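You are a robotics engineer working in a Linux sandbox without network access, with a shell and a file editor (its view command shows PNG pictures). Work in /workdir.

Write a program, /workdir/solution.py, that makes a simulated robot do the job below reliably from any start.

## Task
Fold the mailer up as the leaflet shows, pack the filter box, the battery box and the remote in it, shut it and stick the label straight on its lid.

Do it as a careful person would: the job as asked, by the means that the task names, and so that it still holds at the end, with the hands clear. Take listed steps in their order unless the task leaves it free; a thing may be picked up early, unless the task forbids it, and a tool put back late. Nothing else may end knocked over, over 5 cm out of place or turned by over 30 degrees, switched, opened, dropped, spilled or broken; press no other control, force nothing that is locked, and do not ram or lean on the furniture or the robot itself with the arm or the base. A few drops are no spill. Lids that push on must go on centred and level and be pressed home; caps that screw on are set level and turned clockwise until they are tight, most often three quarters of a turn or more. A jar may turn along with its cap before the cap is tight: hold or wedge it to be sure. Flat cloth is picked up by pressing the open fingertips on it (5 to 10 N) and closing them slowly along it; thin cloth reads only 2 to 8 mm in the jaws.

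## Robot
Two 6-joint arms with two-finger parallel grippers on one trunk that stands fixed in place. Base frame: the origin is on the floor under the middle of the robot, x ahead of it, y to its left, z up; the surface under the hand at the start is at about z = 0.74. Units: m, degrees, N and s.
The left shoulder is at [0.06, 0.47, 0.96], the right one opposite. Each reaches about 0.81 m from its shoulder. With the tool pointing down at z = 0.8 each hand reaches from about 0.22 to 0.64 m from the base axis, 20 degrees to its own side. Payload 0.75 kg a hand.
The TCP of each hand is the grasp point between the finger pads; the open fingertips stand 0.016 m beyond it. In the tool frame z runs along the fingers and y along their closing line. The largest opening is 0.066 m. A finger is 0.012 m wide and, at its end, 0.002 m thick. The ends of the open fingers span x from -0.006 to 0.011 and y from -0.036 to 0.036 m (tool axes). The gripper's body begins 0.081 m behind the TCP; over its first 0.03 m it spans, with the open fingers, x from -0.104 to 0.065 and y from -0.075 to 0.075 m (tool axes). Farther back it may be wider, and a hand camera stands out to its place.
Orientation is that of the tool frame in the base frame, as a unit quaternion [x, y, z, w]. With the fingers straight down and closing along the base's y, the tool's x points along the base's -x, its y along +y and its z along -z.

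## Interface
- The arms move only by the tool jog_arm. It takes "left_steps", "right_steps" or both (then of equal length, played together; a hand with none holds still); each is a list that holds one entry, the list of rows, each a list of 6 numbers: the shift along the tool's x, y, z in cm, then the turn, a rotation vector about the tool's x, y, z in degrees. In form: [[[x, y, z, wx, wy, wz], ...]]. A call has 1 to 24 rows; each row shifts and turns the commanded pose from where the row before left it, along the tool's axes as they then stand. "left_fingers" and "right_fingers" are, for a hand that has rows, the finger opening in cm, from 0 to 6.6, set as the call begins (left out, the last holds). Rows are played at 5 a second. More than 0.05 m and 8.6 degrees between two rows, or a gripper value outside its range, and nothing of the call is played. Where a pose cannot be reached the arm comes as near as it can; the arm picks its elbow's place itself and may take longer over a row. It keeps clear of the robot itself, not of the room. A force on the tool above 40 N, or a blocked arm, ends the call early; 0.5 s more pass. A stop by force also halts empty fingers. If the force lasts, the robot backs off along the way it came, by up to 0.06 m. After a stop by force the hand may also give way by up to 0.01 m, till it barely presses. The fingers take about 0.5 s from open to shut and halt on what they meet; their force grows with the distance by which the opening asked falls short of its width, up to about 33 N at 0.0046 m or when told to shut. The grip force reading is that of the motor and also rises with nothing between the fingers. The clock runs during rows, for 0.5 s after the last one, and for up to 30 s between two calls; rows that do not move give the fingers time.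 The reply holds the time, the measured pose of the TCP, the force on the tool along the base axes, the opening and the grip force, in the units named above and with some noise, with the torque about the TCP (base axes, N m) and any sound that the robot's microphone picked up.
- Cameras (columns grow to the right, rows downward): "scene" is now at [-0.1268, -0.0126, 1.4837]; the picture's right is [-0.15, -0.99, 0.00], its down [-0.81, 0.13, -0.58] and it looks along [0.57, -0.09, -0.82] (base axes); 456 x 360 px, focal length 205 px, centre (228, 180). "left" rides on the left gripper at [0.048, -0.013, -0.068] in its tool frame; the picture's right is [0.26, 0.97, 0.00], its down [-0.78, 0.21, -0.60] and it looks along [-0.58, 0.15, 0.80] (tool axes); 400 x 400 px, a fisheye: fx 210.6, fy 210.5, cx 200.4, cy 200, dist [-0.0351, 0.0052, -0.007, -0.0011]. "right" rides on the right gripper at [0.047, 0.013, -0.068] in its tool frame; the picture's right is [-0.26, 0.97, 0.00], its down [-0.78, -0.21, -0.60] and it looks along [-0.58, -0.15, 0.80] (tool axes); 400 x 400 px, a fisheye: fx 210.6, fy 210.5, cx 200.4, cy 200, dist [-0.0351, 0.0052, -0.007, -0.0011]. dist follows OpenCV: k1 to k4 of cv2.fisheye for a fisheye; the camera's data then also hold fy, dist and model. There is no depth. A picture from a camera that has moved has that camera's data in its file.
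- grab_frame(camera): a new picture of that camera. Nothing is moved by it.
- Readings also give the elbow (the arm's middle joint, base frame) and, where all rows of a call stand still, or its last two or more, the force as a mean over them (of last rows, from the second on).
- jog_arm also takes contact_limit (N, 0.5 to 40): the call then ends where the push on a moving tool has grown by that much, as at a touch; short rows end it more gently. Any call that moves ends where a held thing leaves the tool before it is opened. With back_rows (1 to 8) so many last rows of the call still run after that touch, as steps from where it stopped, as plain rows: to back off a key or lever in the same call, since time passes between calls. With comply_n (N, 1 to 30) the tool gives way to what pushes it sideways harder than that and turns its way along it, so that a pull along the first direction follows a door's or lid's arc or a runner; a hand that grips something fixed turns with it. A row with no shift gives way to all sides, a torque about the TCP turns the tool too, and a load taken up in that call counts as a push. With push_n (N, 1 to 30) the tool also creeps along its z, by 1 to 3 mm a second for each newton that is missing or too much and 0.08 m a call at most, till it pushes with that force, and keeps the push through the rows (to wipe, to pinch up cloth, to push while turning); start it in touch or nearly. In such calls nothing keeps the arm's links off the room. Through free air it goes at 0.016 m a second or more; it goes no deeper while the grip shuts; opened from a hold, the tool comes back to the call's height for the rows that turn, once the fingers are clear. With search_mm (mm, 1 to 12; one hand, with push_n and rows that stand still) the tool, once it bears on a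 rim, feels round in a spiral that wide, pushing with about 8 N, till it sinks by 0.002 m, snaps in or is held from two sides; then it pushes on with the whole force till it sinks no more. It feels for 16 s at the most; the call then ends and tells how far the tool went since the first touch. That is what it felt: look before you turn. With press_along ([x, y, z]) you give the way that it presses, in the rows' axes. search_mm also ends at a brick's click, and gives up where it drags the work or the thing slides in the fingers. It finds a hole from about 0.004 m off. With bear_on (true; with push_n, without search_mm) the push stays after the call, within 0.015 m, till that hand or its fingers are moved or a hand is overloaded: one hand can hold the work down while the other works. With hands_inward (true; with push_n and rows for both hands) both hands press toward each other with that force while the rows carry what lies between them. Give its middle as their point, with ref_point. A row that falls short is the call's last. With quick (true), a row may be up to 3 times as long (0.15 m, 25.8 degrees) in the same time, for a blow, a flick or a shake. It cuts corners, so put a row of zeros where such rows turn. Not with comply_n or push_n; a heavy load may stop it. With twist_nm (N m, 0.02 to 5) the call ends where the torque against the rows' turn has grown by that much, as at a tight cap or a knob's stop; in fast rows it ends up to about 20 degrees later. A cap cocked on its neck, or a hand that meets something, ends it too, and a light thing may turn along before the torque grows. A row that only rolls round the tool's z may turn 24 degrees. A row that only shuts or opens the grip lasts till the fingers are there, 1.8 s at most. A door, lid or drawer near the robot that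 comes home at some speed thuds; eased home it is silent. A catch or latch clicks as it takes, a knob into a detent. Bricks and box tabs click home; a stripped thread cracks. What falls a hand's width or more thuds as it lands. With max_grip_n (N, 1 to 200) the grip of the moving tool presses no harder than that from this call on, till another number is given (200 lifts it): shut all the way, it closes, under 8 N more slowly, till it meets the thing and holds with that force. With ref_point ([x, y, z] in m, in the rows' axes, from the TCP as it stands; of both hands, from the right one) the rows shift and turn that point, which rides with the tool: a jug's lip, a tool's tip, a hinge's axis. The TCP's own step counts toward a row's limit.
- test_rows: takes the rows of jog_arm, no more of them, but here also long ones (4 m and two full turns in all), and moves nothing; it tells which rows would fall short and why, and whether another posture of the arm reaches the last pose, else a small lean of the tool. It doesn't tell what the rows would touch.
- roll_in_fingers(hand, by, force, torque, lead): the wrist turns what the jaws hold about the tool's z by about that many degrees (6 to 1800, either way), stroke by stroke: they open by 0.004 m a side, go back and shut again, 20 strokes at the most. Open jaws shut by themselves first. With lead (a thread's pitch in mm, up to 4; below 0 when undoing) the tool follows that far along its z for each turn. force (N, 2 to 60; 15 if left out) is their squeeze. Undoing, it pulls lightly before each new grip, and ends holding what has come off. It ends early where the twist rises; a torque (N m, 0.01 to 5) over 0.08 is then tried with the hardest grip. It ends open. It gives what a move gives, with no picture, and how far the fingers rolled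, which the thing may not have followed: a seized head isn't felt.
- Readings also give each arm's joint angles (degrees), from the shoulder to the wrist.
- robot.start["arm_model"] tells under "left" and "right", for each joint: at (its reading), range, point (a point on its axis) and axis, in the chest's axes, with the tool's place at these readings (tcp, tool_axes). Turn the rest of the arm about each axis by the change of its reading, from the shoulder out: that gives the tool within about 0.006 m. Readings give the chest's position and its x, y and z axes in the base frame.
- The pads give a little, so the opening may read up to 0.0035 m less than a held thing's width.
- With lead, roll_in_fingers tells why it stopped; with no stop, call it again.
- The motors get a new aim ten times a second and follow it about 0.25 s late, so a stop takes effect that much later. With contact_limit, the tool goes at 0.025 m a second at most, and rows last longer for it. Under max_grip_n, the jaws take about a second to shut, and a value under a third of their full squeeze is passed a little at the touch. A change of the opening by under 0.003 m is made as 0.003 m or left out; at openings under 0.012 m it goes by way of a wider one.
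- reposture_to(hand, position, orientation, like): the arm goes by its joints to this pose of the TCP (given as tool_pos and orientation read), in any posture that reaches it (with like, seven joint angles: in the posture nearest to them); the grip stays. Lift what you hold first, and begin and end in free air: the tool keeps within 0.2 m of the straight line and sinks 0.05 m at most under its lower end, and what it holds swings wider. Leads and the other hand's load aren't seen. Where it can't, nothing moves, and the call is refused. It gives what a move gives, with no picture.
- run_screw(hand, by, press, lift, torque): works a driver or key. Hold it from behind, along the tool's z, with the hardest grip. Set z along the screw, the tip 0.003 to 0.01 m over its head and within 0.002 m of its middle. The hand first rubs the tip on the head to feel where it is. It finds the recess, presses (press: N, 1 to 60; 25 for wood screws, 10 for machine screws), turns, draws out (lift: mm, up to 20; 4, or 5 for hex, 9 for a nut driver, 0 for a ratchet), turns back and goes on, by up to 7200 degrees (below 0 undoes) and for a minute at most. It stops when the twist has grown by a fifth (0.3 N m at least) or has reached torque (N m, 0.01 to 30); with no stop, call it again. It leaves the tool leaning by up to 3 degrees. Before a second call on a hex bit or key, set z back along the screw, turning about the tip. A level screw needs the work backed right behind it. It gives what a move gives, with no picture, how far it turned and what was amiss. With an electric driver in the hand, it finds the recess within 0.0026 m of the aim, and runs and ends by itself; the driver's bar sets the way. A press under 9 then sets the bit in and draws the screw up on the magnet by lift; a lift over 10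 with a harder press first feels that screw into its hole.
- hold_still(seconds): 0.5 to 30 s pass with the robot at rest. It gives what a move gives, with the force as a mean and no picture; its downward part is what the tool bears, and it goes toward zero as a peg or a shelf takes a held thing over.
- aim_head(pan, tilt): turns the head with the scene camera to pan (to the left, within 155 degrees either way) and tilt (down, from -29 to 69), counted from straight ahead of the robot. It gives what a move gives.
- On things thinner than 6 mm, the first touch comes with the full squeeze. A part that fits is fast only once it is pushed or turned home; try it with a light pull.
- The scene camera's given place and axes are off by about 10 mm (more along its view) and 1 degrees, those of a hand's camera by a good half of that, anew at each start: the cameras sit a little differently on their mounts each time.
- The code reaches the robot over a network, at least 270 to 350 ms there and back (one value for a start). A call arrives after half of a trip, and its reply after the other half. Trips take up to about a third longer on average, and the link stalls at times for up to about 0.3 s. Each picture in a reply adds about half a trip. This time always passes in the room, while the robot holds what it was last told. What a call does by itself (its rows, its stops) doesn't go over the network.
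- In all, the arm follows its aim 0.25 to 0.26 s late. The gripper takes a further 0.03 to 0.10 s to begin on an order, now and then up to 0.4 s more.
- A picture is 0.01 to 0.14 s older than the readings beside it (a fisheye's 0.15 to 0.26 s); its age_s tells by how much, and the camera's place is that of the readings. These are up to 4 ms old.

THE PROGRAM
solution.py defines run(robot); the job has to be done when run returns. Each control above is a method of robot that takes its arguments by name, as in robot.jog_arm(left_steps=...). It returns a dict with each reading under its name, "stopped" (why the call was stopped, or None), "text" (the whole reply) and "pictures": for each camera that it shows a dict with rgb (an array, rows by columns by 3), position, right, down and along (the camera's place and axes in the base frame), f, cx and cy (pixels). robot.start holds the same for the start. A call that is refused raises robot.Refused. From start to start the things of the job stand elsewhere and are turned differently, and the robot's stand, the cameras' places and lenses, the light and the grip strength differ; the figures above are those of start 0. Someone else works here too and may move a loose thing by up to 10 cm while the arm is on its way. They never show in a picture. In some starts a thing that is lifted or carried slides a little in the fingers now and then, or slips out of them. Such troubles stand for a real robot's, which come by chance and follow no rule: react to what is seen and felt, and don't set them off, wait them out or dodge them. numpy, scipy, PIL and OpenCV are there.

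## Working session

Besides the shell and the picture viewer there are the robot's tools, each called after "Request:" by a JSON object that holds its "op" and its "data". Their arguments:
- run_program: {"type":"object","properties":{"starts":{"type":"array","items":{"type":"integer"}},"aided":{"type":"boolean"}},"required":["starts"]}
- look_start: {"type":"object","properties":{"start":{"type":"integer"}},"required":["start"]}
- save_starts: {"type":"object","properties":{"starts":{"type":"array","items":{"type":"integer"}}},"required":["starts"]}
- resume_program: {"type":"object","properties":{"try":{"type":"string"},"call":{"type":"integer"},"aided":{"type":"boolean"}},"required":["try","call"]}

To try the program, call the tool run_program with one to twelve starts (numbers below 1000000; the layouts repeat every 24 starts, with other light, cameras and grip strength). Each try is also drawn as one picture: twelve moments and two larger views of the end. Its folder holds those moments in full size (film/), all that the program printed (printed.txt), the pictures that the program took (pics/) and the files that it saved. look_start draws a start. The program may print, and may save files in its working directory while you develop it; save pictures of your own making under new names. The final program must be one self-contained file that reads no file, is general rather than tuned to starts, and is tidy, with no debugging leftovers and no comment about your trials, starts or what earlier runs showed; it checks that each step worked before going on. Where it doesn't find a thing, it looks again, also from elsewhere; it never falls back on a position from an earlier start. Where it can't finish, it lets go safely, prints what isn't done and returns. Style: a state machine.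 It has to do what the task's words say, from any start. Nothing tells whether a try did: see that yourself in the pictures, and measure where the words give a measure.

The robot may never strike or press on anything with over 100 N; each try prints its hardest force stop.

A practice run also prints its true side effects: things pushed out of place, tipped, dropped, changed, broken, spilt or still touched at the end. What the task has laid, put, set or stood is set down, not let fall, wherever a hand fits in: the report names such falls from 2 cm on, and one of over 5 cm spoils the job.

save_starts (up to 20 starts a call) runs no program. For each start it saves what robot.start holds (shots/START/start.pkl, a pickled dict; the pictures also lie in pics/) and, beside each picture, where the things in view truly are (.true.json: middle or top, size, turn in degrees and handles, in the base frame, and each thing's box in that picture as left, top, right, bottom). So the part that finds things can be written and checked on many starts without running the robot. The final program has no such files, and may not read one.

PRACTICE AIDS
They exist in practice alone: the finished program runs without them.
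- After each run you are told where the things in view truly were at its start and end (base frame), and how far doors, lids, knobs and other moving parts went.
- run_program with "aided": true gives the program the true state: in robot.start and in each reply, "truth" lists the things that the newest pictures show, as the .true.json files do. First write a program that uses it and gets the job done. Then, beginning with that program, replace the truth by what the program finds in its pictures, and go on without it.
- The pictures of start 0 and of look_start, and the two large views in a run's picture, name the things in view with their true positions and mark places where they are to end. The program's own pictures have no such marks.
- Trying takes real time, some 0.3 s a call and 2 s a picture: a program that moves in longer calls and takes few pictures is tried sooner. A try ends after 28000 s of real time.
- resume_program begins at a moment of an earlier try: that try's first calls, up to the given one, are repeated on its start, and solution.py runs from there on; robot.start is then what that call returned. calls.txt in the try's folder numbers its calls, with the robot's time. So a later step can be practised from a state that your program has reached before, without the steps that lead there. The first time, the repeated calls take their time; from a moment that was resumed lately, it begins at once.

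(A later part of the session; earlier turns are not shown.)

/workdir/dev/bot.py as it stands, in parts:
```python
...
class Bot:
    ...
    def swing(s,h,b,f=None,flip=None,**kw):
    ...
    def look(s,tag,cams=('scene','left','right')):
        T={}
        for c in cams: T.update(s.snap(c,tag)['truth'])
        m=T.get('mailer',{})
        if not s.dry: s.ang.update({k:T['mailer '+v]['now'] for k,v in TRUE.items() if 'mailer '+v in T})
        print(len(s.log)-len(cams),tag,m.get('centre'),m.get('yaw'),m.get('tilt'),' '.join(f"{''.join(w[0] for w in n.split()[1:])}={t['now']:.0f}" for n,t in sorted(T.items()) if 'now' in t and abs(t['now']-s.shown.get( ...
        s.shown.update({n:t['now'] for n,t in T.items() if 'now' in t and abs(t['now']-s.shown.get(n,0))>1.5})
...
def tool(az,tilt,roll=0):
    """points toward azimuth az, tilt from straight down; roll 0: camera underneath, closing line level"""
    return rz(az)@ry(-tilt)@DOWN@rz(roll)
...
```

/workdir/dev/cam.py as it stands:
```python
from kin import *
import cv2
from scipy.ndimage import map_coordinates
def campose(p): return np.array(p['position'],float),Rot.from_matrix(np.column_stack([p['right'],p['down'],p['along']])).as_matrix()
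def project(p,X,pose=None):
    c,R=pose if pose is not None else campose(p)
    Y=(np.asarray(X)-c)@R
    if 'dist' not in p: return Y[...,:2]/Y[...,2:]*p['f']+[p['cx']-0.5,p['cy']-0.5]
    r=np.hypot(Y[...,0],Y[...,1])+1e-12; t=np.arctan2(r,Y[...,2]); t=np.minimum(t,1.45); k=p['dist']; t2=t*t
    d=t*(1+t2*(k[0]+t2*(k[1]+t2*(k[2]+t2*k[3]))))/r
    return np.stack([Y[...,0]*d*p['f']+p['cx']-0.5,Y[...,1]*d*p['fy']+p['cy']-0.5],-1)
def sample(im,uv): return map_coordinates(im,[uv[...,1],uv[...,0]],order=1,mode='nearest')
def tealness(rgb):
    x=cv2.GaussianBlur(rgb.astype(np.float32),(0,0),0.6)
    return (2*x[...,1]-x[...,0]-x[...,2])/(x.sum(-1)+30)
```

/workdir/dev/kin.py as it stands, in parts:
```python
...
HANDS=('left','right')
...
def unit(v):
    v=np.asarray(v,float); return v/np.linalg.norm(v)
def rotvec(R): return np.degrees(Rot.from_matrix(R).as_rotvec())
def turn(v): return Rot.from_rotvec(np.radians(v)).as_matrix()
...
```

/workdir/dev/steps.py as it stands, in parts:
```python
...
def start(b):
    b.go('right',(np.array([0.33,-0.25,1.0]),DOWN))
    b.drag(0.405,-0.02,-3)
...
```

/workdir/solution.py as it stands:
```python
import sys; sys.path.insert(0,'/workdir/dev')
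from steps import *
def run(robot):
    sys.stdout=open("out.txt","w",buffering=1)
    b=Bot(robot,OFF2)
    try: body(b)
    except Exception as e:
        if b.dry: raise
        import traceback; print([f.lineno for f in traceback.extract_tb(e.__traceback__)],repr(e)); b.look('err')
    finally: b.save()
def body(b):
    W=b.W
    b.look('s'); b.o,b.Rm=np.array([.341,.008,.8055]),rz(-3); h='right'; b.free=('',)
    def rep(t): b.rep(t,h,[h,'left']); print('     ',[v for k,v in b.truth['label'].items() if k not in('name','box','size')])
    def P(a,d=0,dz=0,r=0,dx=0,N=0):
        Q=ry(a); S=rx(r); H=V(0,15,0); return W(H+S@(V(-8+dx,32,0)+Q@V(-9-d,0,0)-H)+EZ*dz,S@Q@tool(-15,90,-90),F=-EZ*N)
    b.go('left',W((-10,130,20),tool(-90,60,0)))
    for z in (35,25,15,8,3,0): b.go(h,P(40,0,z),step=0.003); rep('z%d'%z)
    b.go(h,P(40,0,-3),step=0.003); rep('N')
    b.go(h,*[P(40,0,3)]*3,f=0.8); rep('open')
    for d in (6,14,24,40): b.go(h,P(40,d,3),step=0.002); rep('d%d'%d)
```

Request:
{"op": "resume_program", "data": {"try": "056_start2", "call": 583, "aided": true}}

```text
start 2: the program ran to its end; ended at 1003 s after 43 calls; force stops 0; side effects: order label is still touched; picture: runs/057_start2/film.png
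truly, at the start (base frame, m): mailer middle [0.347, 0.01, 0.741], turned -69.0 degrees; filter box middle [0.444, 0.343, 0.756], turned 108.0 degrees; mailer inside top [0.351, 0.011, 0.743], turned -69.0 degrees; battery box middle [0.368, 0.319, 0.756], turned 115.0 degrees; remote middle [0.518, 0.367, 0.756], turned 102.0 degrees; label middle [0.389, -0.322, 0.815], turned -76.0 degrees; order board middle [0.449, 0.345, 0.744], turned 108.0 degrees; mailer left lid wing middle [0.465, 0.162, 0.741], turned to 0.0 degrees (shut 90.0, open 0.0); mailer left back ear middle [0.385, 0.139, 0.741], turned to 0.0 degrees (shut 90.0, open 0.0); mailer front wall middle [0.27, -0.02, 0.741], turned to 0.0 degrees (shut 90.0, open 0.0); mailer left inner wall middle [0.28, 0.186, 0.741], turned to -0.0 degrees (shut 90.0, open 0.0); mailer left front ear middle [0.233, 0.081, 0.741], turned to -0.0 degrees (shut 90.0, open 0.0); mailer left wall top middle [0.292, 0.154, 0.741], turned to -0.0 degrees (shut 90.0, open 0.0); mailer right front ear middle [0.309, -0.12, 0.741], turned to -0.0 degrees (shut 90.0, open 0.0); mailer left outer wall middle [0.304, 0.122, 0.741], turned to -0.0 degrees (shut 90.0, open 0.0); mailer right outer wall middle [0.39, -0.102, 0.741], turned to -0.0 degrees (shut 90.0, open 0.0)
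truly, at the end (base frame, m): mailer middle [0.31, 0.017, 0.749], turned -85.0 degrees; filter box middle [0.444, 0.343, 0.756], turned 108.0 degrees; battery box middle [0.368, 0.319, 0.756], turned 115.0 degrees; remote middle [0.518, 0.367, 0.756], turned 102.0 degrees; label middle [0.313, 0.012, 0.829], turned -86.0 degrees; mailer lid middle [0.313, 0.011, 0.822], turned to 77.4 degrees (shut 90.0, open 0.0); mailer left lid wing middle [0.301, 0.084, 0.805], turned to 101.1 degrees (shut 90.0, open 0.0); mailer left wall top middle [0.303, 0.096, 0.818], turned to 94.9 degrees (shut 90.0, open 0.0); mailer tuck flap middle [0.263, 0.008, 0.804], turned to 99.9 degrees (shut 90.0, open 0.0); mailer left outer wall middle [0.302, 0.102, 0.787], turned to 89.6 degrees (shut 90.0, open 0.0); mailer front wall middle [0.259, 0.009, 0.78], turned to 89.3 degrees (shut 90.0, open 0.0); mailer right wall top middle [0.319, -0.073, 0.806], turned to 81.9 degrees (shut 90.0, open 0.0); mailer right inner wall middle [0.318, -0.067, 0.776], turned to 97.4 degrees (shut 90.0, open 0.0); mailer right outer wall middle [0.319, -0.074, 0.774], turned to 89.6 degrees (shut 90.0, open 0.0); order board middle [0.449, 0.345, 0.744], turned 108.0 degrees; label feeder middle [0.436, -0.311, 0.777], turned -76.0 degrees
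truly, parts that move: mailer left lid wing turns from 90 (shut) to 0 (open) degrees: 0 at the start, 0 to 101.2 on the way, 101.1 at the end; mailer left back ear turns from 90 (shut) to 0 (open) degrees: 0 at the start, 0 to 0 on the way, 0 at the end; mailer front wall turns from 90 (shut) to 0 (open) degrees: 0 at the start, 0 to 89.3 on the way, 89.3 at the end; mailer left inner wall turns from 90 (shut) to 0 (open) degrees: -0 at the start, -0 to 84.4 on the way, 84.4 at the end; mailer left front ear turns from 90 (shut) to 0 (open) degrees: -0 at the start, -0 to -0 on the way, -0 at the end; mailer left wall top turns from 90 (shut) to 0 (open) degrees: -0 at the start, -0 to 95 on the way, 94.9 at the end; mailer right front ear turns from 90 (shut) to 0 (open) degrees: -0 at the start, -0 to -0 on the way, -0 at the end; mailer left outer wall turns from 90 (shut) to 0 (open) degrees: -0 at the start, -0 to 89.6 on the way, 89.6 at the end
```

```bash
cd /workdir && dev/o "8,14,16,18,19,22,26,27" 4 1
```

```text
1 s None None None bw=91 fw=89 liw=84 low=90 lwt=95 l=90 riw=97 rlw=103 row=90 rwt=82 tf=89
t973 [-15.   30.5  36.9] [ -5. -14.   4.] 0.0 4 z35 [0.341, 0.008, 0.742] -93.0 0 
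      [[0.337, 0.006, 0.829], -95.0, 40, [0.805, 0.852]]
t976 [-14.6  31.5  27.6] [0. 1. 4.] 0.0 6 z25 [0.341, 0.008, 0.742] -93.0 0 
      [[0.34, 0.006, 0.824], -94.0, 28, [0.806, 0.843]]
t978 [-15.8  30.1  15.6] [ -6. -27.   6.] 0.0 8 z15 None None None 
      [[0.34, 0.005, 0.818], -94.0, 15, [0.806, 0.831]]
t981 [-15.6  31.4  13.9] [ -8. -28.   8.] 0.0 10 z8 None None None 
      [[0.34, 0.006, 0.818], -94.0, 12, [0.806, 0.829]]
t983 [-15.6  33.   11.3] [-1.  7.  6.] 0.0 12 z3 None None None 
      [[0.34, 0.007, 0.816], -94.0, 9, [0.806, 0.827]]
t986 [-15.2  33.4  10.7] [ -3. -11.   9.] 0.0 14 z0 None None None 
      [[0.34, 0.008, 0.816], -94.0, 8, [0.806, 0.827]]
t988 [-15.4  34.2   7.2] [ 0. 13.  8.] 0.0 16 N [0.341, 0.008, 0.742] -93.0 0 
      [[0.34, 0.008, 0.814], -94.0, 2, [0.805, 0.823]]
t990 [-15.2  32.4  11.2] [ -4. -21.  -0.] 0.0081 18 open [0.34, 0.006, 0.742] -92.0 0 llw=101 l=86 tf=93
      [[0.339, 0.007, 0.816], -94.0, 3, [0.807, 0.824]]
t993 [-19.4  29.2   9.7] [ 3.  9. -8.] 0.0081 20 d6 [0.337, 0.004, 0.742] -91.0 0 
      [[0.336, 0.005, 0.815], -92.0, 3, [0.807, 0.823]]
t996 [-26.3  31.2  15.6] [ 3. 11. -7.] 0.0081 22 d14 [0.329, 0.007, 0.742] -89.0 0 l=83 tf=96
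      [[0.329, 0.009, 0.818], -91.0, 6, [0.808, 0.829]]
t999 [-33.8  32.6  22.3] [ 6. 33. -8.] 0.0081 24 d24 None None None l=78 tf=100
      [[0.321, 0.011, 0.823], -90.0, 11, [0.809, 0.836]]
t1002 [-45.   30.4  31.6] [ 5. 23. -8.] 0.0081 26 d40 [0.31, 0.017, 0.749] -85.0 5 
      [[0.313, 0.012, 0.829], -86.0, 13, [0.813, 0.846]]
626 1003.0 s grab_frame
```

View /workdir/viz/a.png

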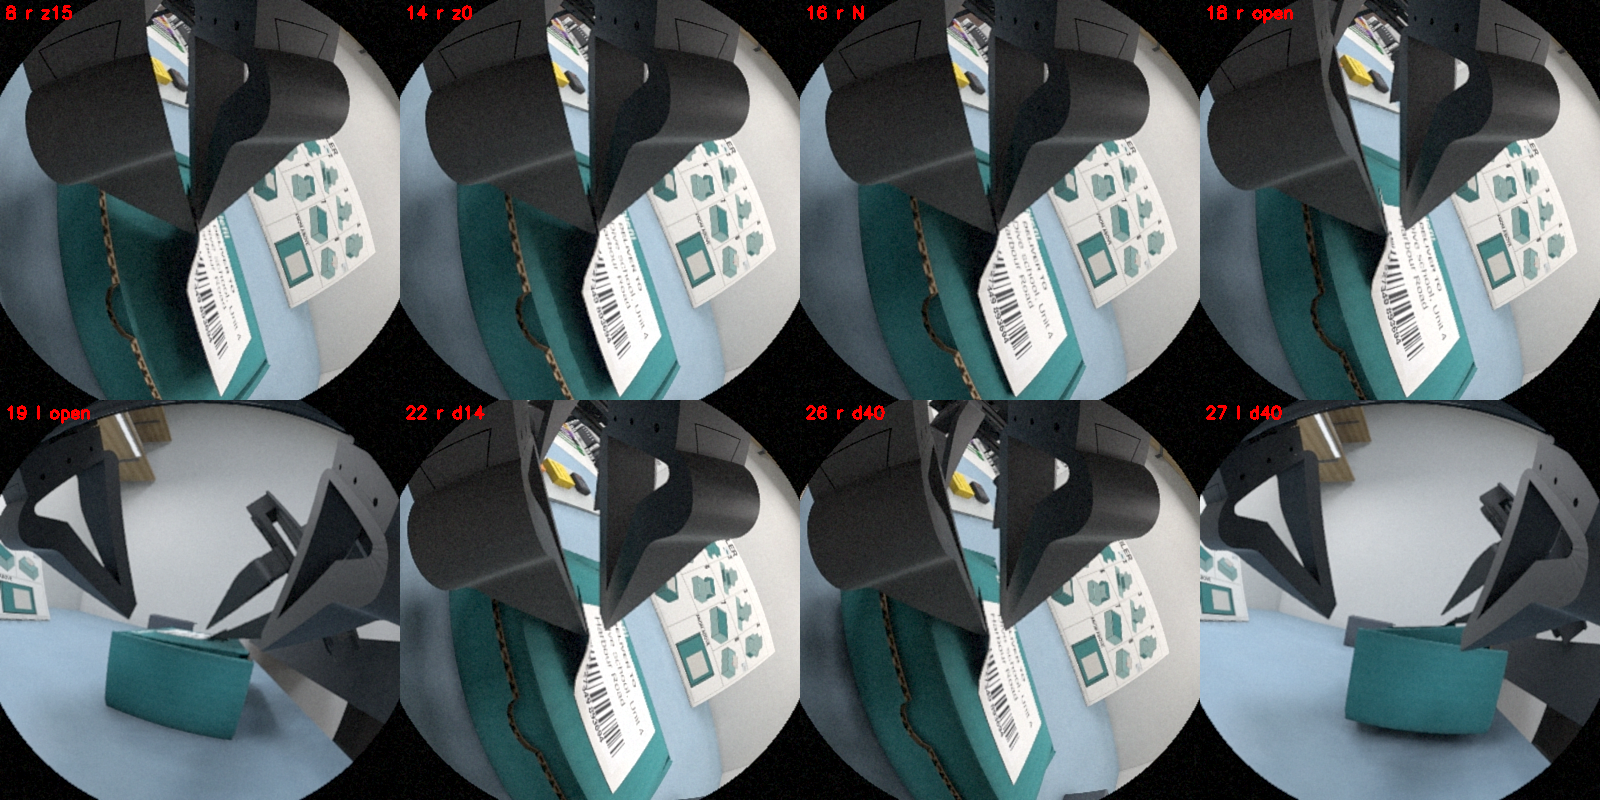

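```bash
cd /workdir; dev/mq 056 <<'E'
b.look('s'); b.o,b.Rm=np.array([.341,.008,.8055]),rz(-3); h='right'; b.free=('',)
def rep(t): b.rep(t,h,[h]); print('     ',[v for k,v in b.truth['label'].items() if k not in('name','box','size')])
def P(a,d=0,dz=0,r=0,dx=0,N=0):
    Q=ry(a); S=rx(r); H=V(0,32,0); return W(H+S@(V(-8+dx,32,0)+Q@V(-9-d,0,0)-H)+EZ*dz,S@Q@tool(10,90,-90),F=-EZ*N)
b.go('left',W((40,190,90),tool(-90,60,0)))
L=tool(-120,25,0); b.swing('left',W((40,120,90),L),f=0)
b.go(h,P(45,0,45)); b.go(h,P(45,0,-2),step=0.003); rep('down')
b.go('left',W((22,30,25),L)); b.go('left',W((22,30,2),L),W((22,30,1),L,F=-EZ*18),step=0.004); rep('held')
b.go(h,*[P(45,0,0,dx=3)]*3,f=0.8); rep('open')
for d in (4,8,12,18,26,40): b.go(h,P(45,0,0,dx=3-d),step=0.002); rep('d%d'%d)
E
```

```text
[6, 19] {'r-elbow': (-3, '')}
[6, 19] {'r-plate': (6, 'rail')}
[6, 20] {'hands': (4, 'r.rail/brk')}
[6, 21] {'hands': (-3, 'l.brk/rail')}
[6, 22] {'hands': (-2, 'l.brk/rail')}
[6, 22] {'hands': (0, 'l.brk/rail'), 'r-plate': (7, 'rail')}
[6, 22] {'hands': (3, 'l.brk/rail'), 'r-plate': (5, 'rail')}
[6, 22] {'hands': (6, 'l.brk/rail'), 'r-plate': (2, 'rail')}
[6, 22] {'r-plate': (0, 'rail')}
[6, 22] {'r-plate': (-4, 'rail')}
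dry ok   turned off by 4
```

```bash
cd /workdir && sed -i 's/L=tool(-120,25,0)/L=tool(-110,40,0)/; s/(4,8,12,18,26,40)/(4,8,12,16,20,25)/' solution.py && python dev/dry.py 2 056
```

```text
[6, 19] {'r-elbow': (-3, '')}
[6, 19] {'r-plate': (6, 'rail')}
[6, 22] {'r-plate': (7, 'rail')}
[6, 22] {'r-plate': (5, 'rail')}
[6, 22] {'r-plate': (3, 'rail')}
[6, 22] {'r-plate': (1, 'rail')}
[6, 22] {'r-plate': (-2, 'rail')}
dry ok   turned off by 4
```

Request:
{"op": "resume_program", "data": {"try": "056_start2", "call": 583, "aided": true}}

```text
start 2: the program ran to its end; ended at 1000 s after 28 calls; force stops 0; side effects: order label is still touched; picture: runs/058_start2/film.png
truly, at the start (base frame, m): mailer middle [0.347, 0.01, 0.741], turned -69.0 degrees; filter box middle [0.444, 0.343, 0.756], turned 108.0 degrees; mailer inside top [0.351, 0.011, 0.743], turned -69.0 degrees; battery box middle [0.368, 0.319, 0.756], turned 115.0 degrees; remote middle [0.518, 0.367, 0.756], turned 102.0 degrees; label middle [0.389, -0.322, 0.815], turned -76.0 degrees; order board middle [0.449, 0.345, 0.744], turned 108.0 degrees; mailer left lid wing middle [0.465, 0.162, 0.741], turned to 0.0 degrees (shut 90.0, open 0.0); mailer left back ear middle [0.385, 0.139, 0.741], turned to 0.0 degrees (shut 90.0, open 0.0); mailer front wall middle [0.27, -0.02, 0.741], turned to 0.0 degrees (shut 90.0, open 0.0); mailer left inner wall middle [0.28, 0.186, 0.741], turned to -0.0 degrees (shut 90.0, open 0.0); mailer left front ear middle [0.233, 0.081, 0.741], turned to -0.0 degrees (shut 90.0, open 0.0); mailer left wall top middle [0.292, 0.154, 0.741], turned to -0.0 degrees (shut 90.0, open 0.0); mailer right front ear middle [0.309, -0.12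, 0.741], turned to -0.0 degrees (shut 90.0, open 0.0); mailer left outer wall middle [0.304, 0.122, 0.741], turned to -0.0 degrees (shut 90.0, open 0.0); mailer right outer wall middle [0.39, -0.102, 0.741], turned to -0.0 degrees (shut 90.0, open 0.0)
truly, at the end (base frame, m): filter box middle [0.444, 0.343, 0.756], turned 108.0 degrees; battery box middle [0.368, 0.319, 0.756], turned 115.0 degrees; remote middle [0.518, 0.367, 0.756], turned 102.0 degrees; label middle [0.353, 0.016, 0.805], turned -76.0 degrees; mailer lid middle [0.343, 0.01, 0.802], turned to 91.5 degrees (shut 90.0, open 0.0); mailer front wall middle [0.291, 0.013, 0.773], turned to 89.2 degrees (shut 90.0, open 0.0); mailer tuck flap middle [0.294, 0.013, 0.772], turned to 88.1 degrees (shut 90.0, open 0.0); mailer left wall top middle [0.348, 0.095, 0.804], turned to 94.8 degrees (shut 90.0, open 0.0); mailer back wall middle [0.393, 0.006, 0.773], turned to 91.2 degrees (shut 90.0, open 0.0); mailer left inner wall middle [0.348, 0.091, 0.773], turned to 84.6 degrees (shut 90.0, open 0.0); mailer left outer wall middle [0.348, 0.098, 0.773], turned to 89.6 degrees (shut 90.0, open 0.0); mailer right lid wing middle [0.339, -0.062, 0.78], turned to 103.3 degrees (shut 90.0, open 0.0); mailer right wall top middle [0.337, -0.075, 0.805], turned to 81.9 degrees (shut 90.0, open 0.0); mailer right inner wall middle [0.337, -0.071, 0.775], turned to 97.4 degrees (shut 90.0, open 0.0); mailer right outer wall middle [0.337, -0.079, 0.773], turned to 89.6 degrees (shut 90.0, open 0.0); order board middle [0.449, 0.345, 0.744], turned 108.0 degrees
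truly, parts that move: mailer left lid wing turns from 90 (shut) to 0 (open) degrees: 0 at the start, 0 to 0 on the way, 0 at the end; mailer left back ear turns from 90 (shut) to 0 (open) degrees: 0 at the start, 0 to 0 on the way, 0 at the end; mailer front wall turns from 90 (shut) to 0 (open) degrees: 0 at the start, 0 to 89.3 on the way, 89.2 at the end; mailer left inner wall turns from 90 (shut) to 0 (open) degrees: -0 at the start, -0 to 84.6 on the way, 84.6 at the end; mailer left front ear turns from 90 (shut) to 0 (open) degrees: -0 at the start, -0 to -0 on the way, -0 at the end; mailer left wall top turns from 90 (shut) to 0 (open) degrees: -0 at the start, -0 to 95 on the way, 94.8 at the end; mailer right front ear turns from 90 (shut) to 0 (open) degrees: -0 at the start, -0 to -0 on the way, -0 at the end; mailer left outer wall turns from 90 (shut) to 0 (open) degrees: -0 at the start, -0 to 89.6 on the way, 89.6 at the end
```

```bash
cd /workdir && dev/o "5,6,9,12" 4 1
```

```text
1 s None None None bw=91 fw=89 liw=84 low=90 lwt=95 l=90 riw=97 rlw=103 row=90 rwt=82 tf=89
   turned off by 4
t979 [-12.5  32.4   9.2] [-2.  0.  9.] 0.0 4 down None None None 
      [[0.356, 0.015, 0.815], -76.0, 3, [0.802, 0.828]]
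t985 [-11.8  32.9   8.6] [-1.  2.  9.] 0.0 5 held None None None 
      [[0.356, 0.016, 0.815], -76.0, 3, [0.802, 0.828]]
t987 [-11.5  32.7   3.8] [-2. -7.  4.] 0.0081 6 open None None None 
      [[0.355, 0.016, 0.81], -76.0, 3, [0.802, 0.818]]
t989 [-14.4  30.9   4.7] [ 6. 18. -8.] 0.0081 7 d4 None None None 
      [[0.354, 0.016, 0.81], -76.0, 3, [0.802, 0.817]]
t991 [-17.3  31.    5.6] [ 5. 16. -7.] 0.0081 8 d8 None None None 
      [[0.354, 0.016, 0.809], -76.0, 3, [0.802, 0.816]]
t993 [-22.5  31.4   5.7] [ 5. 17. -8.] 0.0081 9 d12 None None None 
      [[0.353, 0.016, 0.808], -76.0, 3, [0.802, 0.813]]
t995 [-26.6  32.1   5.8] [ 4. 15. -7.] 0.0081 10 d16 None None None 
      [[0.353, 0.016, 0.806], -76.0, 3, [0.802, 0.81]]
t997 [-30.6  32.4   6.1] [ 5. 17. -8.] 0.0081 11 d20 None None None 
      [[0.353, 0.016, 0.805], -76.0, 3, [0.802, 0.807]]
t999 [-36.1  32.    4.6] [ 5. 18. -8.] 0.0081 12 d25 None None None 
      [[0.353, 0.016, 0.805], -76.0, 3, [0.802, 0.807]]
611 999.4 s grab_frame
```

View /workdir/viz/a.png

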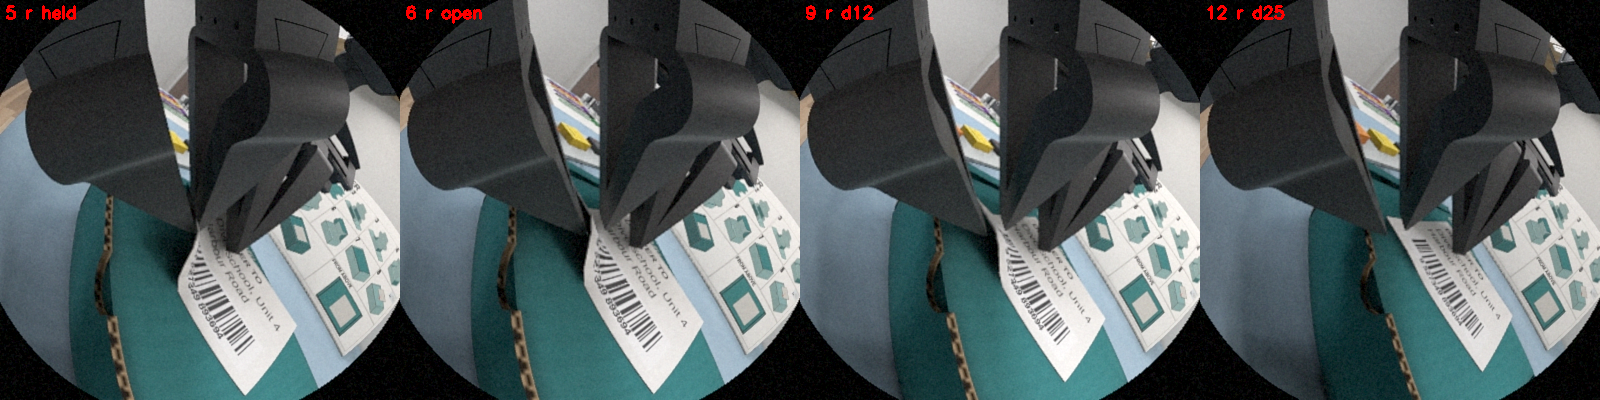

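```bash
cd /workdir
cat dev/outline1.py dev/armfit.py; python - <<E
import cv2,numpy as np
ims=[cv2.imread(f'shots/{s}/pics/000_{h}.png')[:300] for s in (2,7,13) for h in ('left','right')]
g=np.vstack([np.hstack(ims[i::2]) for i in (0,1)])
g=(255*(g/255.)**0.6).astype(np.uint8)
cv2.imwrite('viz/a.png',cv2.resize(g,None,fx=1.5,fy=1.5,interpolation=cv2.INTER_CUBIC))
E
```

```text
from cam import *
import pickle,sys
from scipy.optimize import least_squares
half=np.array([(-113.7,12),(-113.7,84),(-112.5,86),(-111,108),(-98,130),(-57,130),(-53,131),(-53,151),(-49.5,151.5),(-48,219.5),(-12,219.5),(12,219.5),(48,219.5),(49.5,151.5),(53,151),(53,131),(57,130),(98,130),(111,108),(112.5,90),(121,90),(129,102),(143,116),(162,128),(191,128),(207,78),(215,72),(251,72),(263,66),(270,52),(270,0)])/1000
SKIP=[1,5,7,10,13,15,19,25]
CREASE=[((-51.5,-75),(-51.5,75)),((51.5,-75),(51.5,75)),((114.3,-68),(114.3,68)),((213.8,-65),(213.8,65))]+[((a,s*y),(b,s*y)) for s in(1,-1) for a,b,y in[(-45,45,88.2),(-105,-60,85),(60,105,85),(125,200,77.3)]]
CREASE=np.array(CREASE)/1000
IDX=[(i,(k+.5)/n,s) for i in range(len(half)-1) if i not in SKIP for n in [int(np.linalg.norm(half[i+1]-half[i])/0.004)] for k in range(n) for s in(1,-1)]
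I=np.array([a[0] for a in IDX]);TT=np.array([a[1] for a in IDX]);SS=np.array([a[2] for a in IDX])
def pts(half):
    d=half[I+1]-half[I]; P=half[I]+d*TT[:,None]; N=np.c_[-d[:,1],d[:,0]]/np.linalg.norm(d,axis=1)[:,None]
    m=np.c_[SS*0+1,SS]; P=P*m;N=N*m
    C=np.vstack([a+(b-a)*np.linspace(0,1,12)[:,None] for a,b in CREASE]); CN=np.vstack([np.tile(unit([(b-a)[1],-(b-a)[0]]),(12,1)) for a,b in CREASE])
    return np.vstack([P,C]),np.vstack([N,CN])
NE=len(I)
def fit(p,o,Rm,half,ps,ranges):
    P,N=pts(half); X=np.c_[P,np.full(len(P),0.0015)]@Rm.T+o; Nn=np.c_[N,np.zeros(len(N))]@Rm.T
    x=cv2.GaussianBlur(p['rgb'].astype(np.float32),(0,0),0.6); T=(x[...,1]-x[...,0])/(x[...,1]+x[...,0]+20); V=x.mean(-1)
    dark=np.percentile(V[100:300,100:300],60)*0.62
    c,R=ps; cr=np.arange(len(P))>=NE
    for rng in ranges:
        uv=project(p,X,(c,R)); tg=project(p,X+np.cross([0,0,1],Nn)*1e-4,(c,R))-uv; tg/=np.linalg.norm(tg,axis=1)[:,None]+1e-12
        n=np.c_[tg[:,1],-tg[:,0]]; sc=(n*(project(p,X+Nn*1e-4,(c,R))-uv)).sum(1)*10; n*=np.sign(sc)[:,None]; sc=np.abs(sc)
        s=np.arange(-rng-2,rng+2.1,0.25); G=uv[:,None]+n[:,None]*s[None,:,None]; t=sample(T,G); v=sample(V,G)
        g=(t[:,4:-12]-t[:,12:-4]); g[(v[:,16:]<dark)|(v[:,:-16]<dark)]=0
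        G2=G[:,8:-8]; w=(n*np.maximum(sc*3.5,2)[:,None])[:,None]
        g2=((sample(V,G2+w)+sample(V,G2-w))/2/(v[:,8:-8]+1)-1)*2; g2[v.min(1)<dark]=0
        g[cr]=g2[cr] if rng<5 else 0
        i=g.argmax(1); ok=(g.max(1)>0.06)&(np.abs(uv-200).max(1)<196)&(np.linalg.norm(uv-200,axis=1)<205)
        tgt=uv+n*s[8:-8][i][:,None]
        f=lambda x:np.r_[((project(p,X[ok],(c+x[:3]/1000,turn(x[3:])@R))-tgt[ok])*n[ok]).sum(1),x[:3]/10,x[3:]/3]
        r=least_squares(f,np.zeros(6),loss='cauchy',f_scale=max(rng/6,0.5)); c=c+r.x[:3]/1000; R=turn(r.x[3:])@R
    res=np.full(len(P),np.nan); res[ok]=-r.fun[:-6]/sc[ok]
    return (c,R),np.median(np.abs(r.fun)),(np.abs(r.fun)<1).sum(),res,(X[ok],tgt[ok],n[ok])
if __name__=='__main__':
    D=[]
    for st,o,a in [(5,[0.3487,-0.001,0.7415],-0.2),(11,[0.331,-0.056,0.7415],1.3),(2,[0.347,0.010,0.7415],20.9)]:
        for p in pickle.load(open(f'/workdir/runs/006_start{st}/log.pkl','rb'))[1:]:
            p['o']=np.array(o);p['Rm']=rz(a);p['st']=st;p['ps']=campose(p); D.append(p)
    for it in range(4):
        RES=[]
        for p in D:
            p['ps'],p['e'],p['n'],res,p['obs']=fit(p,p['o'],p['Rm'],half,p['ps'],[25,25,15,15,8,8,4,3] if it==0 else [4,3])
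            if p['e']<0.5 and p['n']>130: RES.append(res)
        r=np.nanmedian(RES,0); P0,N0=pts(half)
        f=lambda x:np.r_[np.nan_to_num(((pts(half+x.reshape(-1,2)/1000)[0]-P0)*N0).sum(1)*1000-r)[:NE],x*0.3]
        if it<3: half=half+least_squares(f,np.zeros(half.size),loss='soft_l1').x.reshape(-1,2)/1000
        print(len(RES),np.median([p['e'] for p in D]),'crease',np.nanmean(r[NE:].reshape(-1,12),1).round(1))
    print((half*1000).round(1).tolist())
    pickle.dump(D,open('/workdir/viz/calib.pkl','wb'))
from cam import *
import pickle,sys
from scipy.optimize import least_squares
D=pickle.load(open('/workdir/viz/calib.pkl','rb'))
MV={st:pickle.load(open(f'/workdir/runs/006_start{st}/moves.pkl','rb')) for st in (5,11,2)}
def axes(h,q):
    s=-SIDE[h]; A=rz(s*q[0]); B=A@ry(q[1]+q[2]-90); C=B@rx(s*q[3]); p,R,e,w=fk(h,q); sh=shoulder(h)
    return np.array([[0,0,s],A[:,1],A[:,1],s*B[:,0],C[:,1],s*R[:,2]]),np.array([sh,sh,e,w,w,w]),p,R
def grav(h,q):
    ax,pt,p,R=axes(h,q); sh,e,w=pt[0],pt[2],pt[3]
    M=[(1,0.8,sh+(e-sh)*0.68),(2,0.32,e+(w-e)*0.35),(3,0.41,e+(w-e)*0.84),(4,0.11,w+R[:,2]*0.047),(5,0.65,w+R[:,2]*0.1-R[:,0]*0.01)]
    return np.array([sum(ax[j]@np.cross(c-pt[j],[0,0,-9.81*m]) for k,m,c in M if k>=j) for j in range(6)])
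if __name__=='__main__':
  np.set_printoptions(precision=2)
  for st in (5,11,2):
    for h in HANDS:
        S=[p for p in D if p['st']==st and p['cam']==h and p['e']<0.4 and p['n']>130]
        for p in S:
            s=p['state']; tp=np.array(s[h+'_tool_pos']); Rt=Rot.from_quat(s[h+'_orientation']).as_matrix(); p['q']=ik(h,tp,Rt)
            c,R=campose(p); p['mc']=Rt.T@(c-tp); p['mR']=Rt.T@R; p['g']=grav(h,p['q'])
            path=MV[st][p['nmove']-1][0][h]; p['qc']=ik(h,*path[-1]); p['dq']=p['qc']-ik(h,*path[max(-5,-len(path))])
        def res(x,mode):
            out=[]
            for p in S:
                q=p['q']+x[:6]+x[12:18]*p['g']*(mode>0)+x[18:24]*(np.tanh(p['dq']/0.5)*(mode==2)+np.tanh(p['g']/0.03)*(mode==3))
                tp,Rt,_,_=fk(h,q); c=tp+Rt@(p['mc']+x[6:9]/1000); R=Rt@turn(x[9:12])@p['mR']
                tip=p['mR'].T@([0,0,0.1]-p['mc'])
                out.append(np.r_[(c+R@tip-p['ps'][0]-p['ps'][1]@tip)*1000+x[24:27],rotvec(R@p['ps'][1].T)*3])
            return np.r_[np.ravel(out),x[:24]*0.1,x[24:]]
        print(st,h,len(S),'raw',res(np.zeros(27),0)[:-27].reshape(-1,6).mean(0),res(np.zeros(27),0)[:-27].reshape(-1,6).std(0))
        for mode in (0,1,2,3):
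            r=least_squares(res,np.zeros(27),args=(mode,),loss='soft_l1'); x=r.x
            print('  ',mode,r.fun[:-27].reshape(-1,6).std(0),x[:6],x[6:12],x[12:18],x[18:24] if mode>1 else '')
```

View /workdir/viz/a.png

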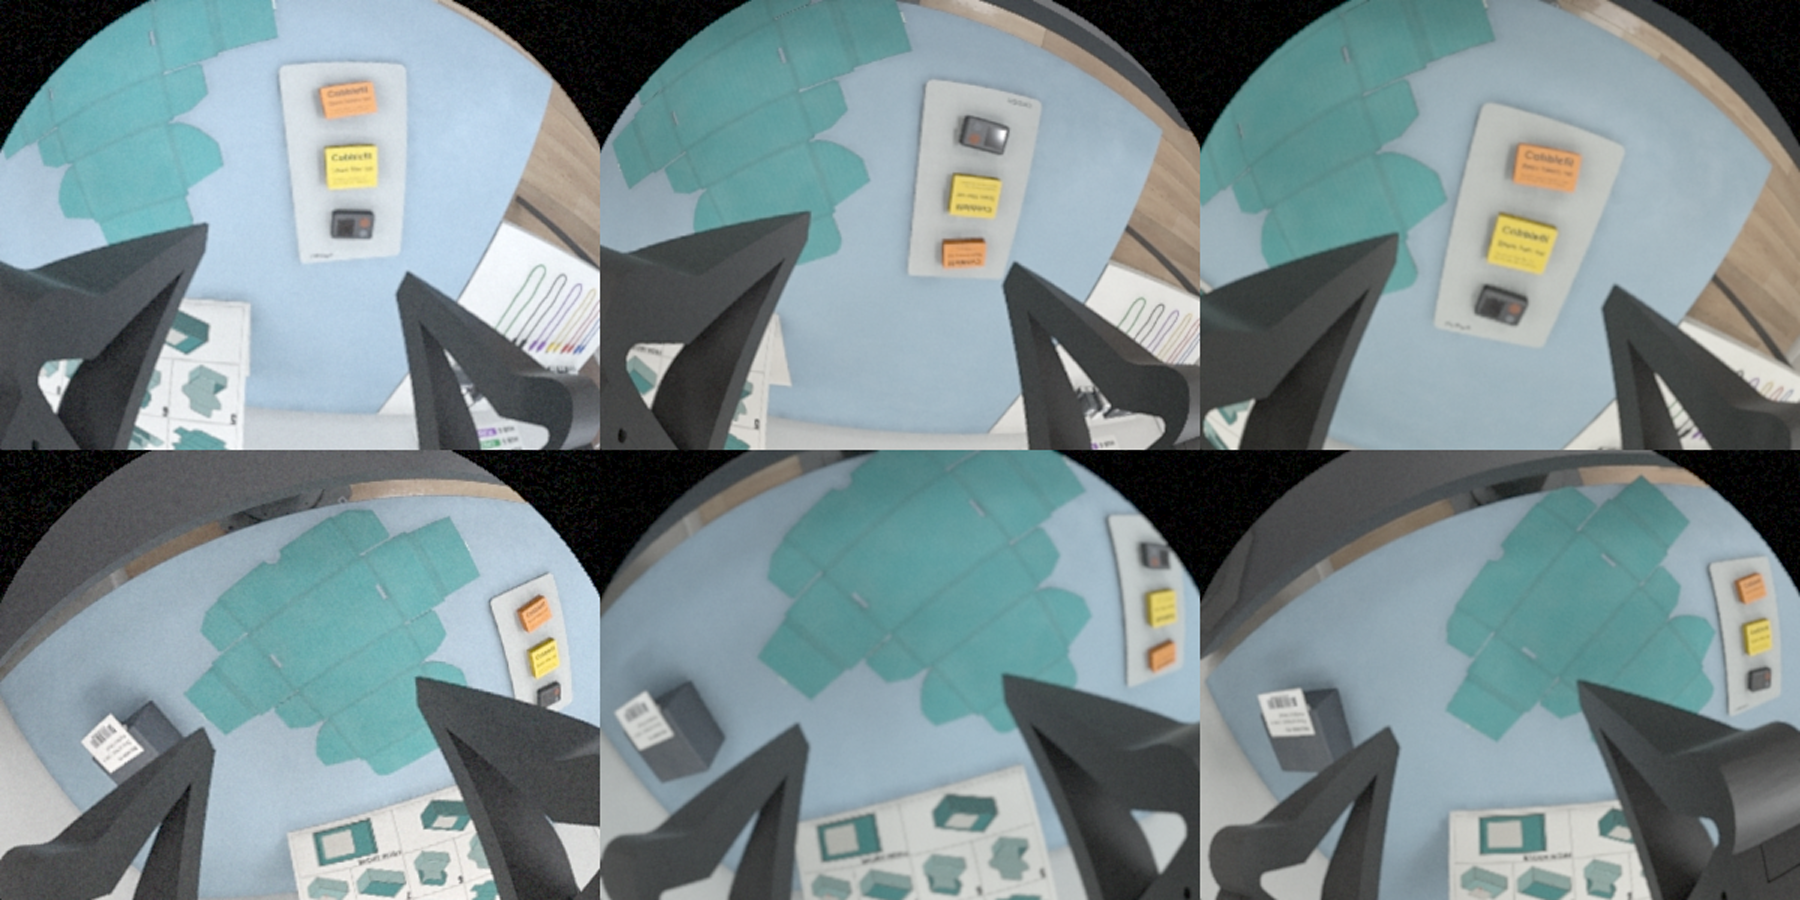

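```bash
cd /workdir && cat > dev/fingerfit.py <<'E'
from cam import *
import pickle,glob
from scipy.optimize import least_squares
from scipy.sparse import lil_matrix
D=[]
def add(p,st,h,key):
    tp=np.array(st[h+'_tool_pos']); Rt=Rot.from_quat(st[h+'_orientation']).as_matrix(); c,R=campose(p)
    D.append(dict(p=p,h=h,key=key,g=st[h+'_finger_gap']*1000,c=Rt.T@(c-tp)*1000,R=Rt.T@R,V=np.log(cv2.GaussianBlur(p['rgb'].astype(np.float32),(0,0),0.6)[...,1:].mean(-1)+1000)))
for s in range(24):
    S=pickle.load(open(f'/workdir/shots/{s}/start.pkl','rb'))
    for h in HANDS: add(S['pictures'][h],S,h,(s,h))
for h in HANDS:
    print(h,np.mean([d['c'] for d in D if d['h']==h],0),np.std([d['c'] for d in D if d['h']==h],0),np.mean([rotvec(d['R']) for d in D if d['h']==h],0),np.std([rotvec(d['R']) for d in D if d['h']==h],0),np.std([[d['p'][k] for k in('f','fy','cx','cy')] for d in D],0))
NOM={h:(np.mean([d['c'] for d in D if d['h']==h],0),turn(np.mean([rotvec(d['R']) for d in D if d['h']==h],0))) for h in HANDS}
def model(m,g):
    w,y0,y1,xa,ya,xd,yd=m; X=[];T=[];O=[]
    for s in(1,-1):
        P=np.array([(xa,ya,-30),(2.5-w,y0,16),(2.5+w,y0,16),(2.5+w,y1,16),(xd,yd,-15)]); P[:,1]=(P[:,1]+g/2)*s
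        for i,j,n in((0,1,16),(1,2,6),(3,4,16)):
            t=np.linspace(0,1,n+2)[1:-1,None]; X.append(P[i]+(P[j]-P[i])*t); T.append(np.tile(unit(P[j]-P[i])*s,(n,1)))
    return np.vstack(X),np.vstack(T)
def pose(d,x): c,R=NOM[d['h']]; return c+x[:3],turn(x[3:])@R
def measure(d,m,x,rng):
    X,T=model(m,d['g']); uv=project(d['p'],X,pose(d,x)); t=project(d['p'],X+T*.1,pose(d,x))-uv; t/=np.linalg.norm(t,axis=1)[:,None]; n=np.c_[t[:,1],-t[:,0]]
    s=np.arange(-rng,rng+.01,.1); G=uv[:,None]+n[:,None]*s[:,None]; a=sample(d['V'],G+n[:,None]);b=sample(d['V'],G-n[:,None]); g=(a-b)*(sample(d['V'],G-3*n[:,None])<np.log(1080))
    i=g.argmax(1); d['obs']=(uv+n*s[i][:,None],n*(g.max(1)>.015)[:,None])
def res(d,m,x): return ((project(d['p'],model(m,d['g'])[0],pose(d,x))-d['obs'][0])*d['obs'][1]).sum(1)
SG=np.array([5,5,5,.5,.5,.5])/0.5
m=np.array([6,0,2,-18,0,20,14.]); XS=np.zeros((len(D),6))
if __name__=='__main__':
  for rng in (16,12,8,5,3,3,2,2):
    for d,x in zip(D,XS):
        measure(d,m,x,rng); x[:]=least_squares(lambda x:np.r_[res(d,m,x),x/SG*(1+rng/2*(rng>3))],x,loss='soft_l1',f_scale=rng/6).x
    def f(z): return np.concatenate([np.r_[res(d,z[:7],x),x/SG] for d,x in zip(D,z[7:].reshape(-1,6))])
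    sp=lil_matrix((82*len(D),7+6*len(D))); sp[:,:7]=1
    for i in range(len(D)): sp[82*i:82*i+82,7+6*i:13+6*i]=1
    r=least_squares(f,np.r_[m,XS.ravel()],jac_sparsity=sp,loss='soft_l1',f_scale=rng/6,max_nfev=15); m=r.x[:7]; XS=r.x[7:].reshape(-1,6); print(rng,m,np.median(abs(r.fun)))
  for k in(0,1): print(XS[k::2].mean(0),XS[k::2].std(0))
  for s in(2,5,11): print(s,XS[2*s],XS[2*s+1])
  pickle.dump((m,XS,NOM),open('/workdir/viz/fingers.pkl','wb'))
  ims=[]
  for d,x in list(zip(D,XS))[4:8]:
    im=cv2.resize(d['p']['rgb'][100:300,40:360,::-1],None,fx=3,fy=3,interpolation=cv2.INTER_CUBIC)
    for u in project(d['p'],model(m,d['g'])[0],pose(d,x)): cv2.circle(im,tuple(((u-(40,100)+.5)*3).astype(int)),1,(0,0,255),-1)
    ims.append(im)
  cv2.imwrite('/workdir/viz/a.png',np.hstack(ims[:2]))
E
cd dev && time python fingerfit.py
```

```text
left [ 47.478 -12.592 -67.9  ] [0.175 0.187 0.171] [-31.141 -23.98   72.462] [0.065 0.081 0.039] [0. 0. 0. 0.]
right [ 47.466  12.805 -68.023] [0.486 0.411 0.135] [-25.655 -33.409 100.82 ] [0.077 0.079 0.054] [0. 0. 0. 0.]
16 [  4.489  -1.409   5.774 -22.073   4.076  12.014  35.403] 0.3044388392861519
12 [  4.77   -1.123  -2.371 -20.871   4.461  12.476  13.995] 0.22233470115668297
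8 [  4.701  -0.172   2.366 -18.752   4.38   13.748  15.262] 0.15669696109773334
5 [  4.755  -0.163   2.213 -18.526   4.239  13.67   15.214] 0.15635429475447077
3 [  4.762  -0.176   2.172 -18.528   4.245  13.695  15.145] 0.14932235754081646
3 [  4.755  -0.186   2.182 -18.536   4.241  13.714  15.067] 0.14209854620141618
2 [  4.741  -0.261   2.134 -18.513   4.166  13.696  15.01 ] 0.13409218497621628
2 [  4.733  -0.265   2.153 -18.551   4.182  13.685  15.062] 0.1434968516039116
[-0.469 -0.361  1.398  0.022  0.    -0.198] [4.553 3.744 6.508 0.302 0.284 0.334]
[-1.268 -0.291  1.067 -0.11  -0.018  0.037] [5.214 3.234 5.779 0.291 0.195 0.383]
2 [ 1.079 -2.862 -2.968 -0.214  0.319 -0.108] [ 1.118 -3.932  3.136 -0.475  0.161  0.001]
5 [ 1.704 -2.996  3.514  0.844  0.588 -0.138] [ 2.156  0.211 -1.114 -0.176  0.135  0.267]
11 [ 6.723  2.446 -3.049 -0.023 -0.017 -0.065] [-11.461   2.06   16.705   0.343   0.003   0.109]
real	0m16.257s
user	0m16.067s
sys	0m0.232s
```

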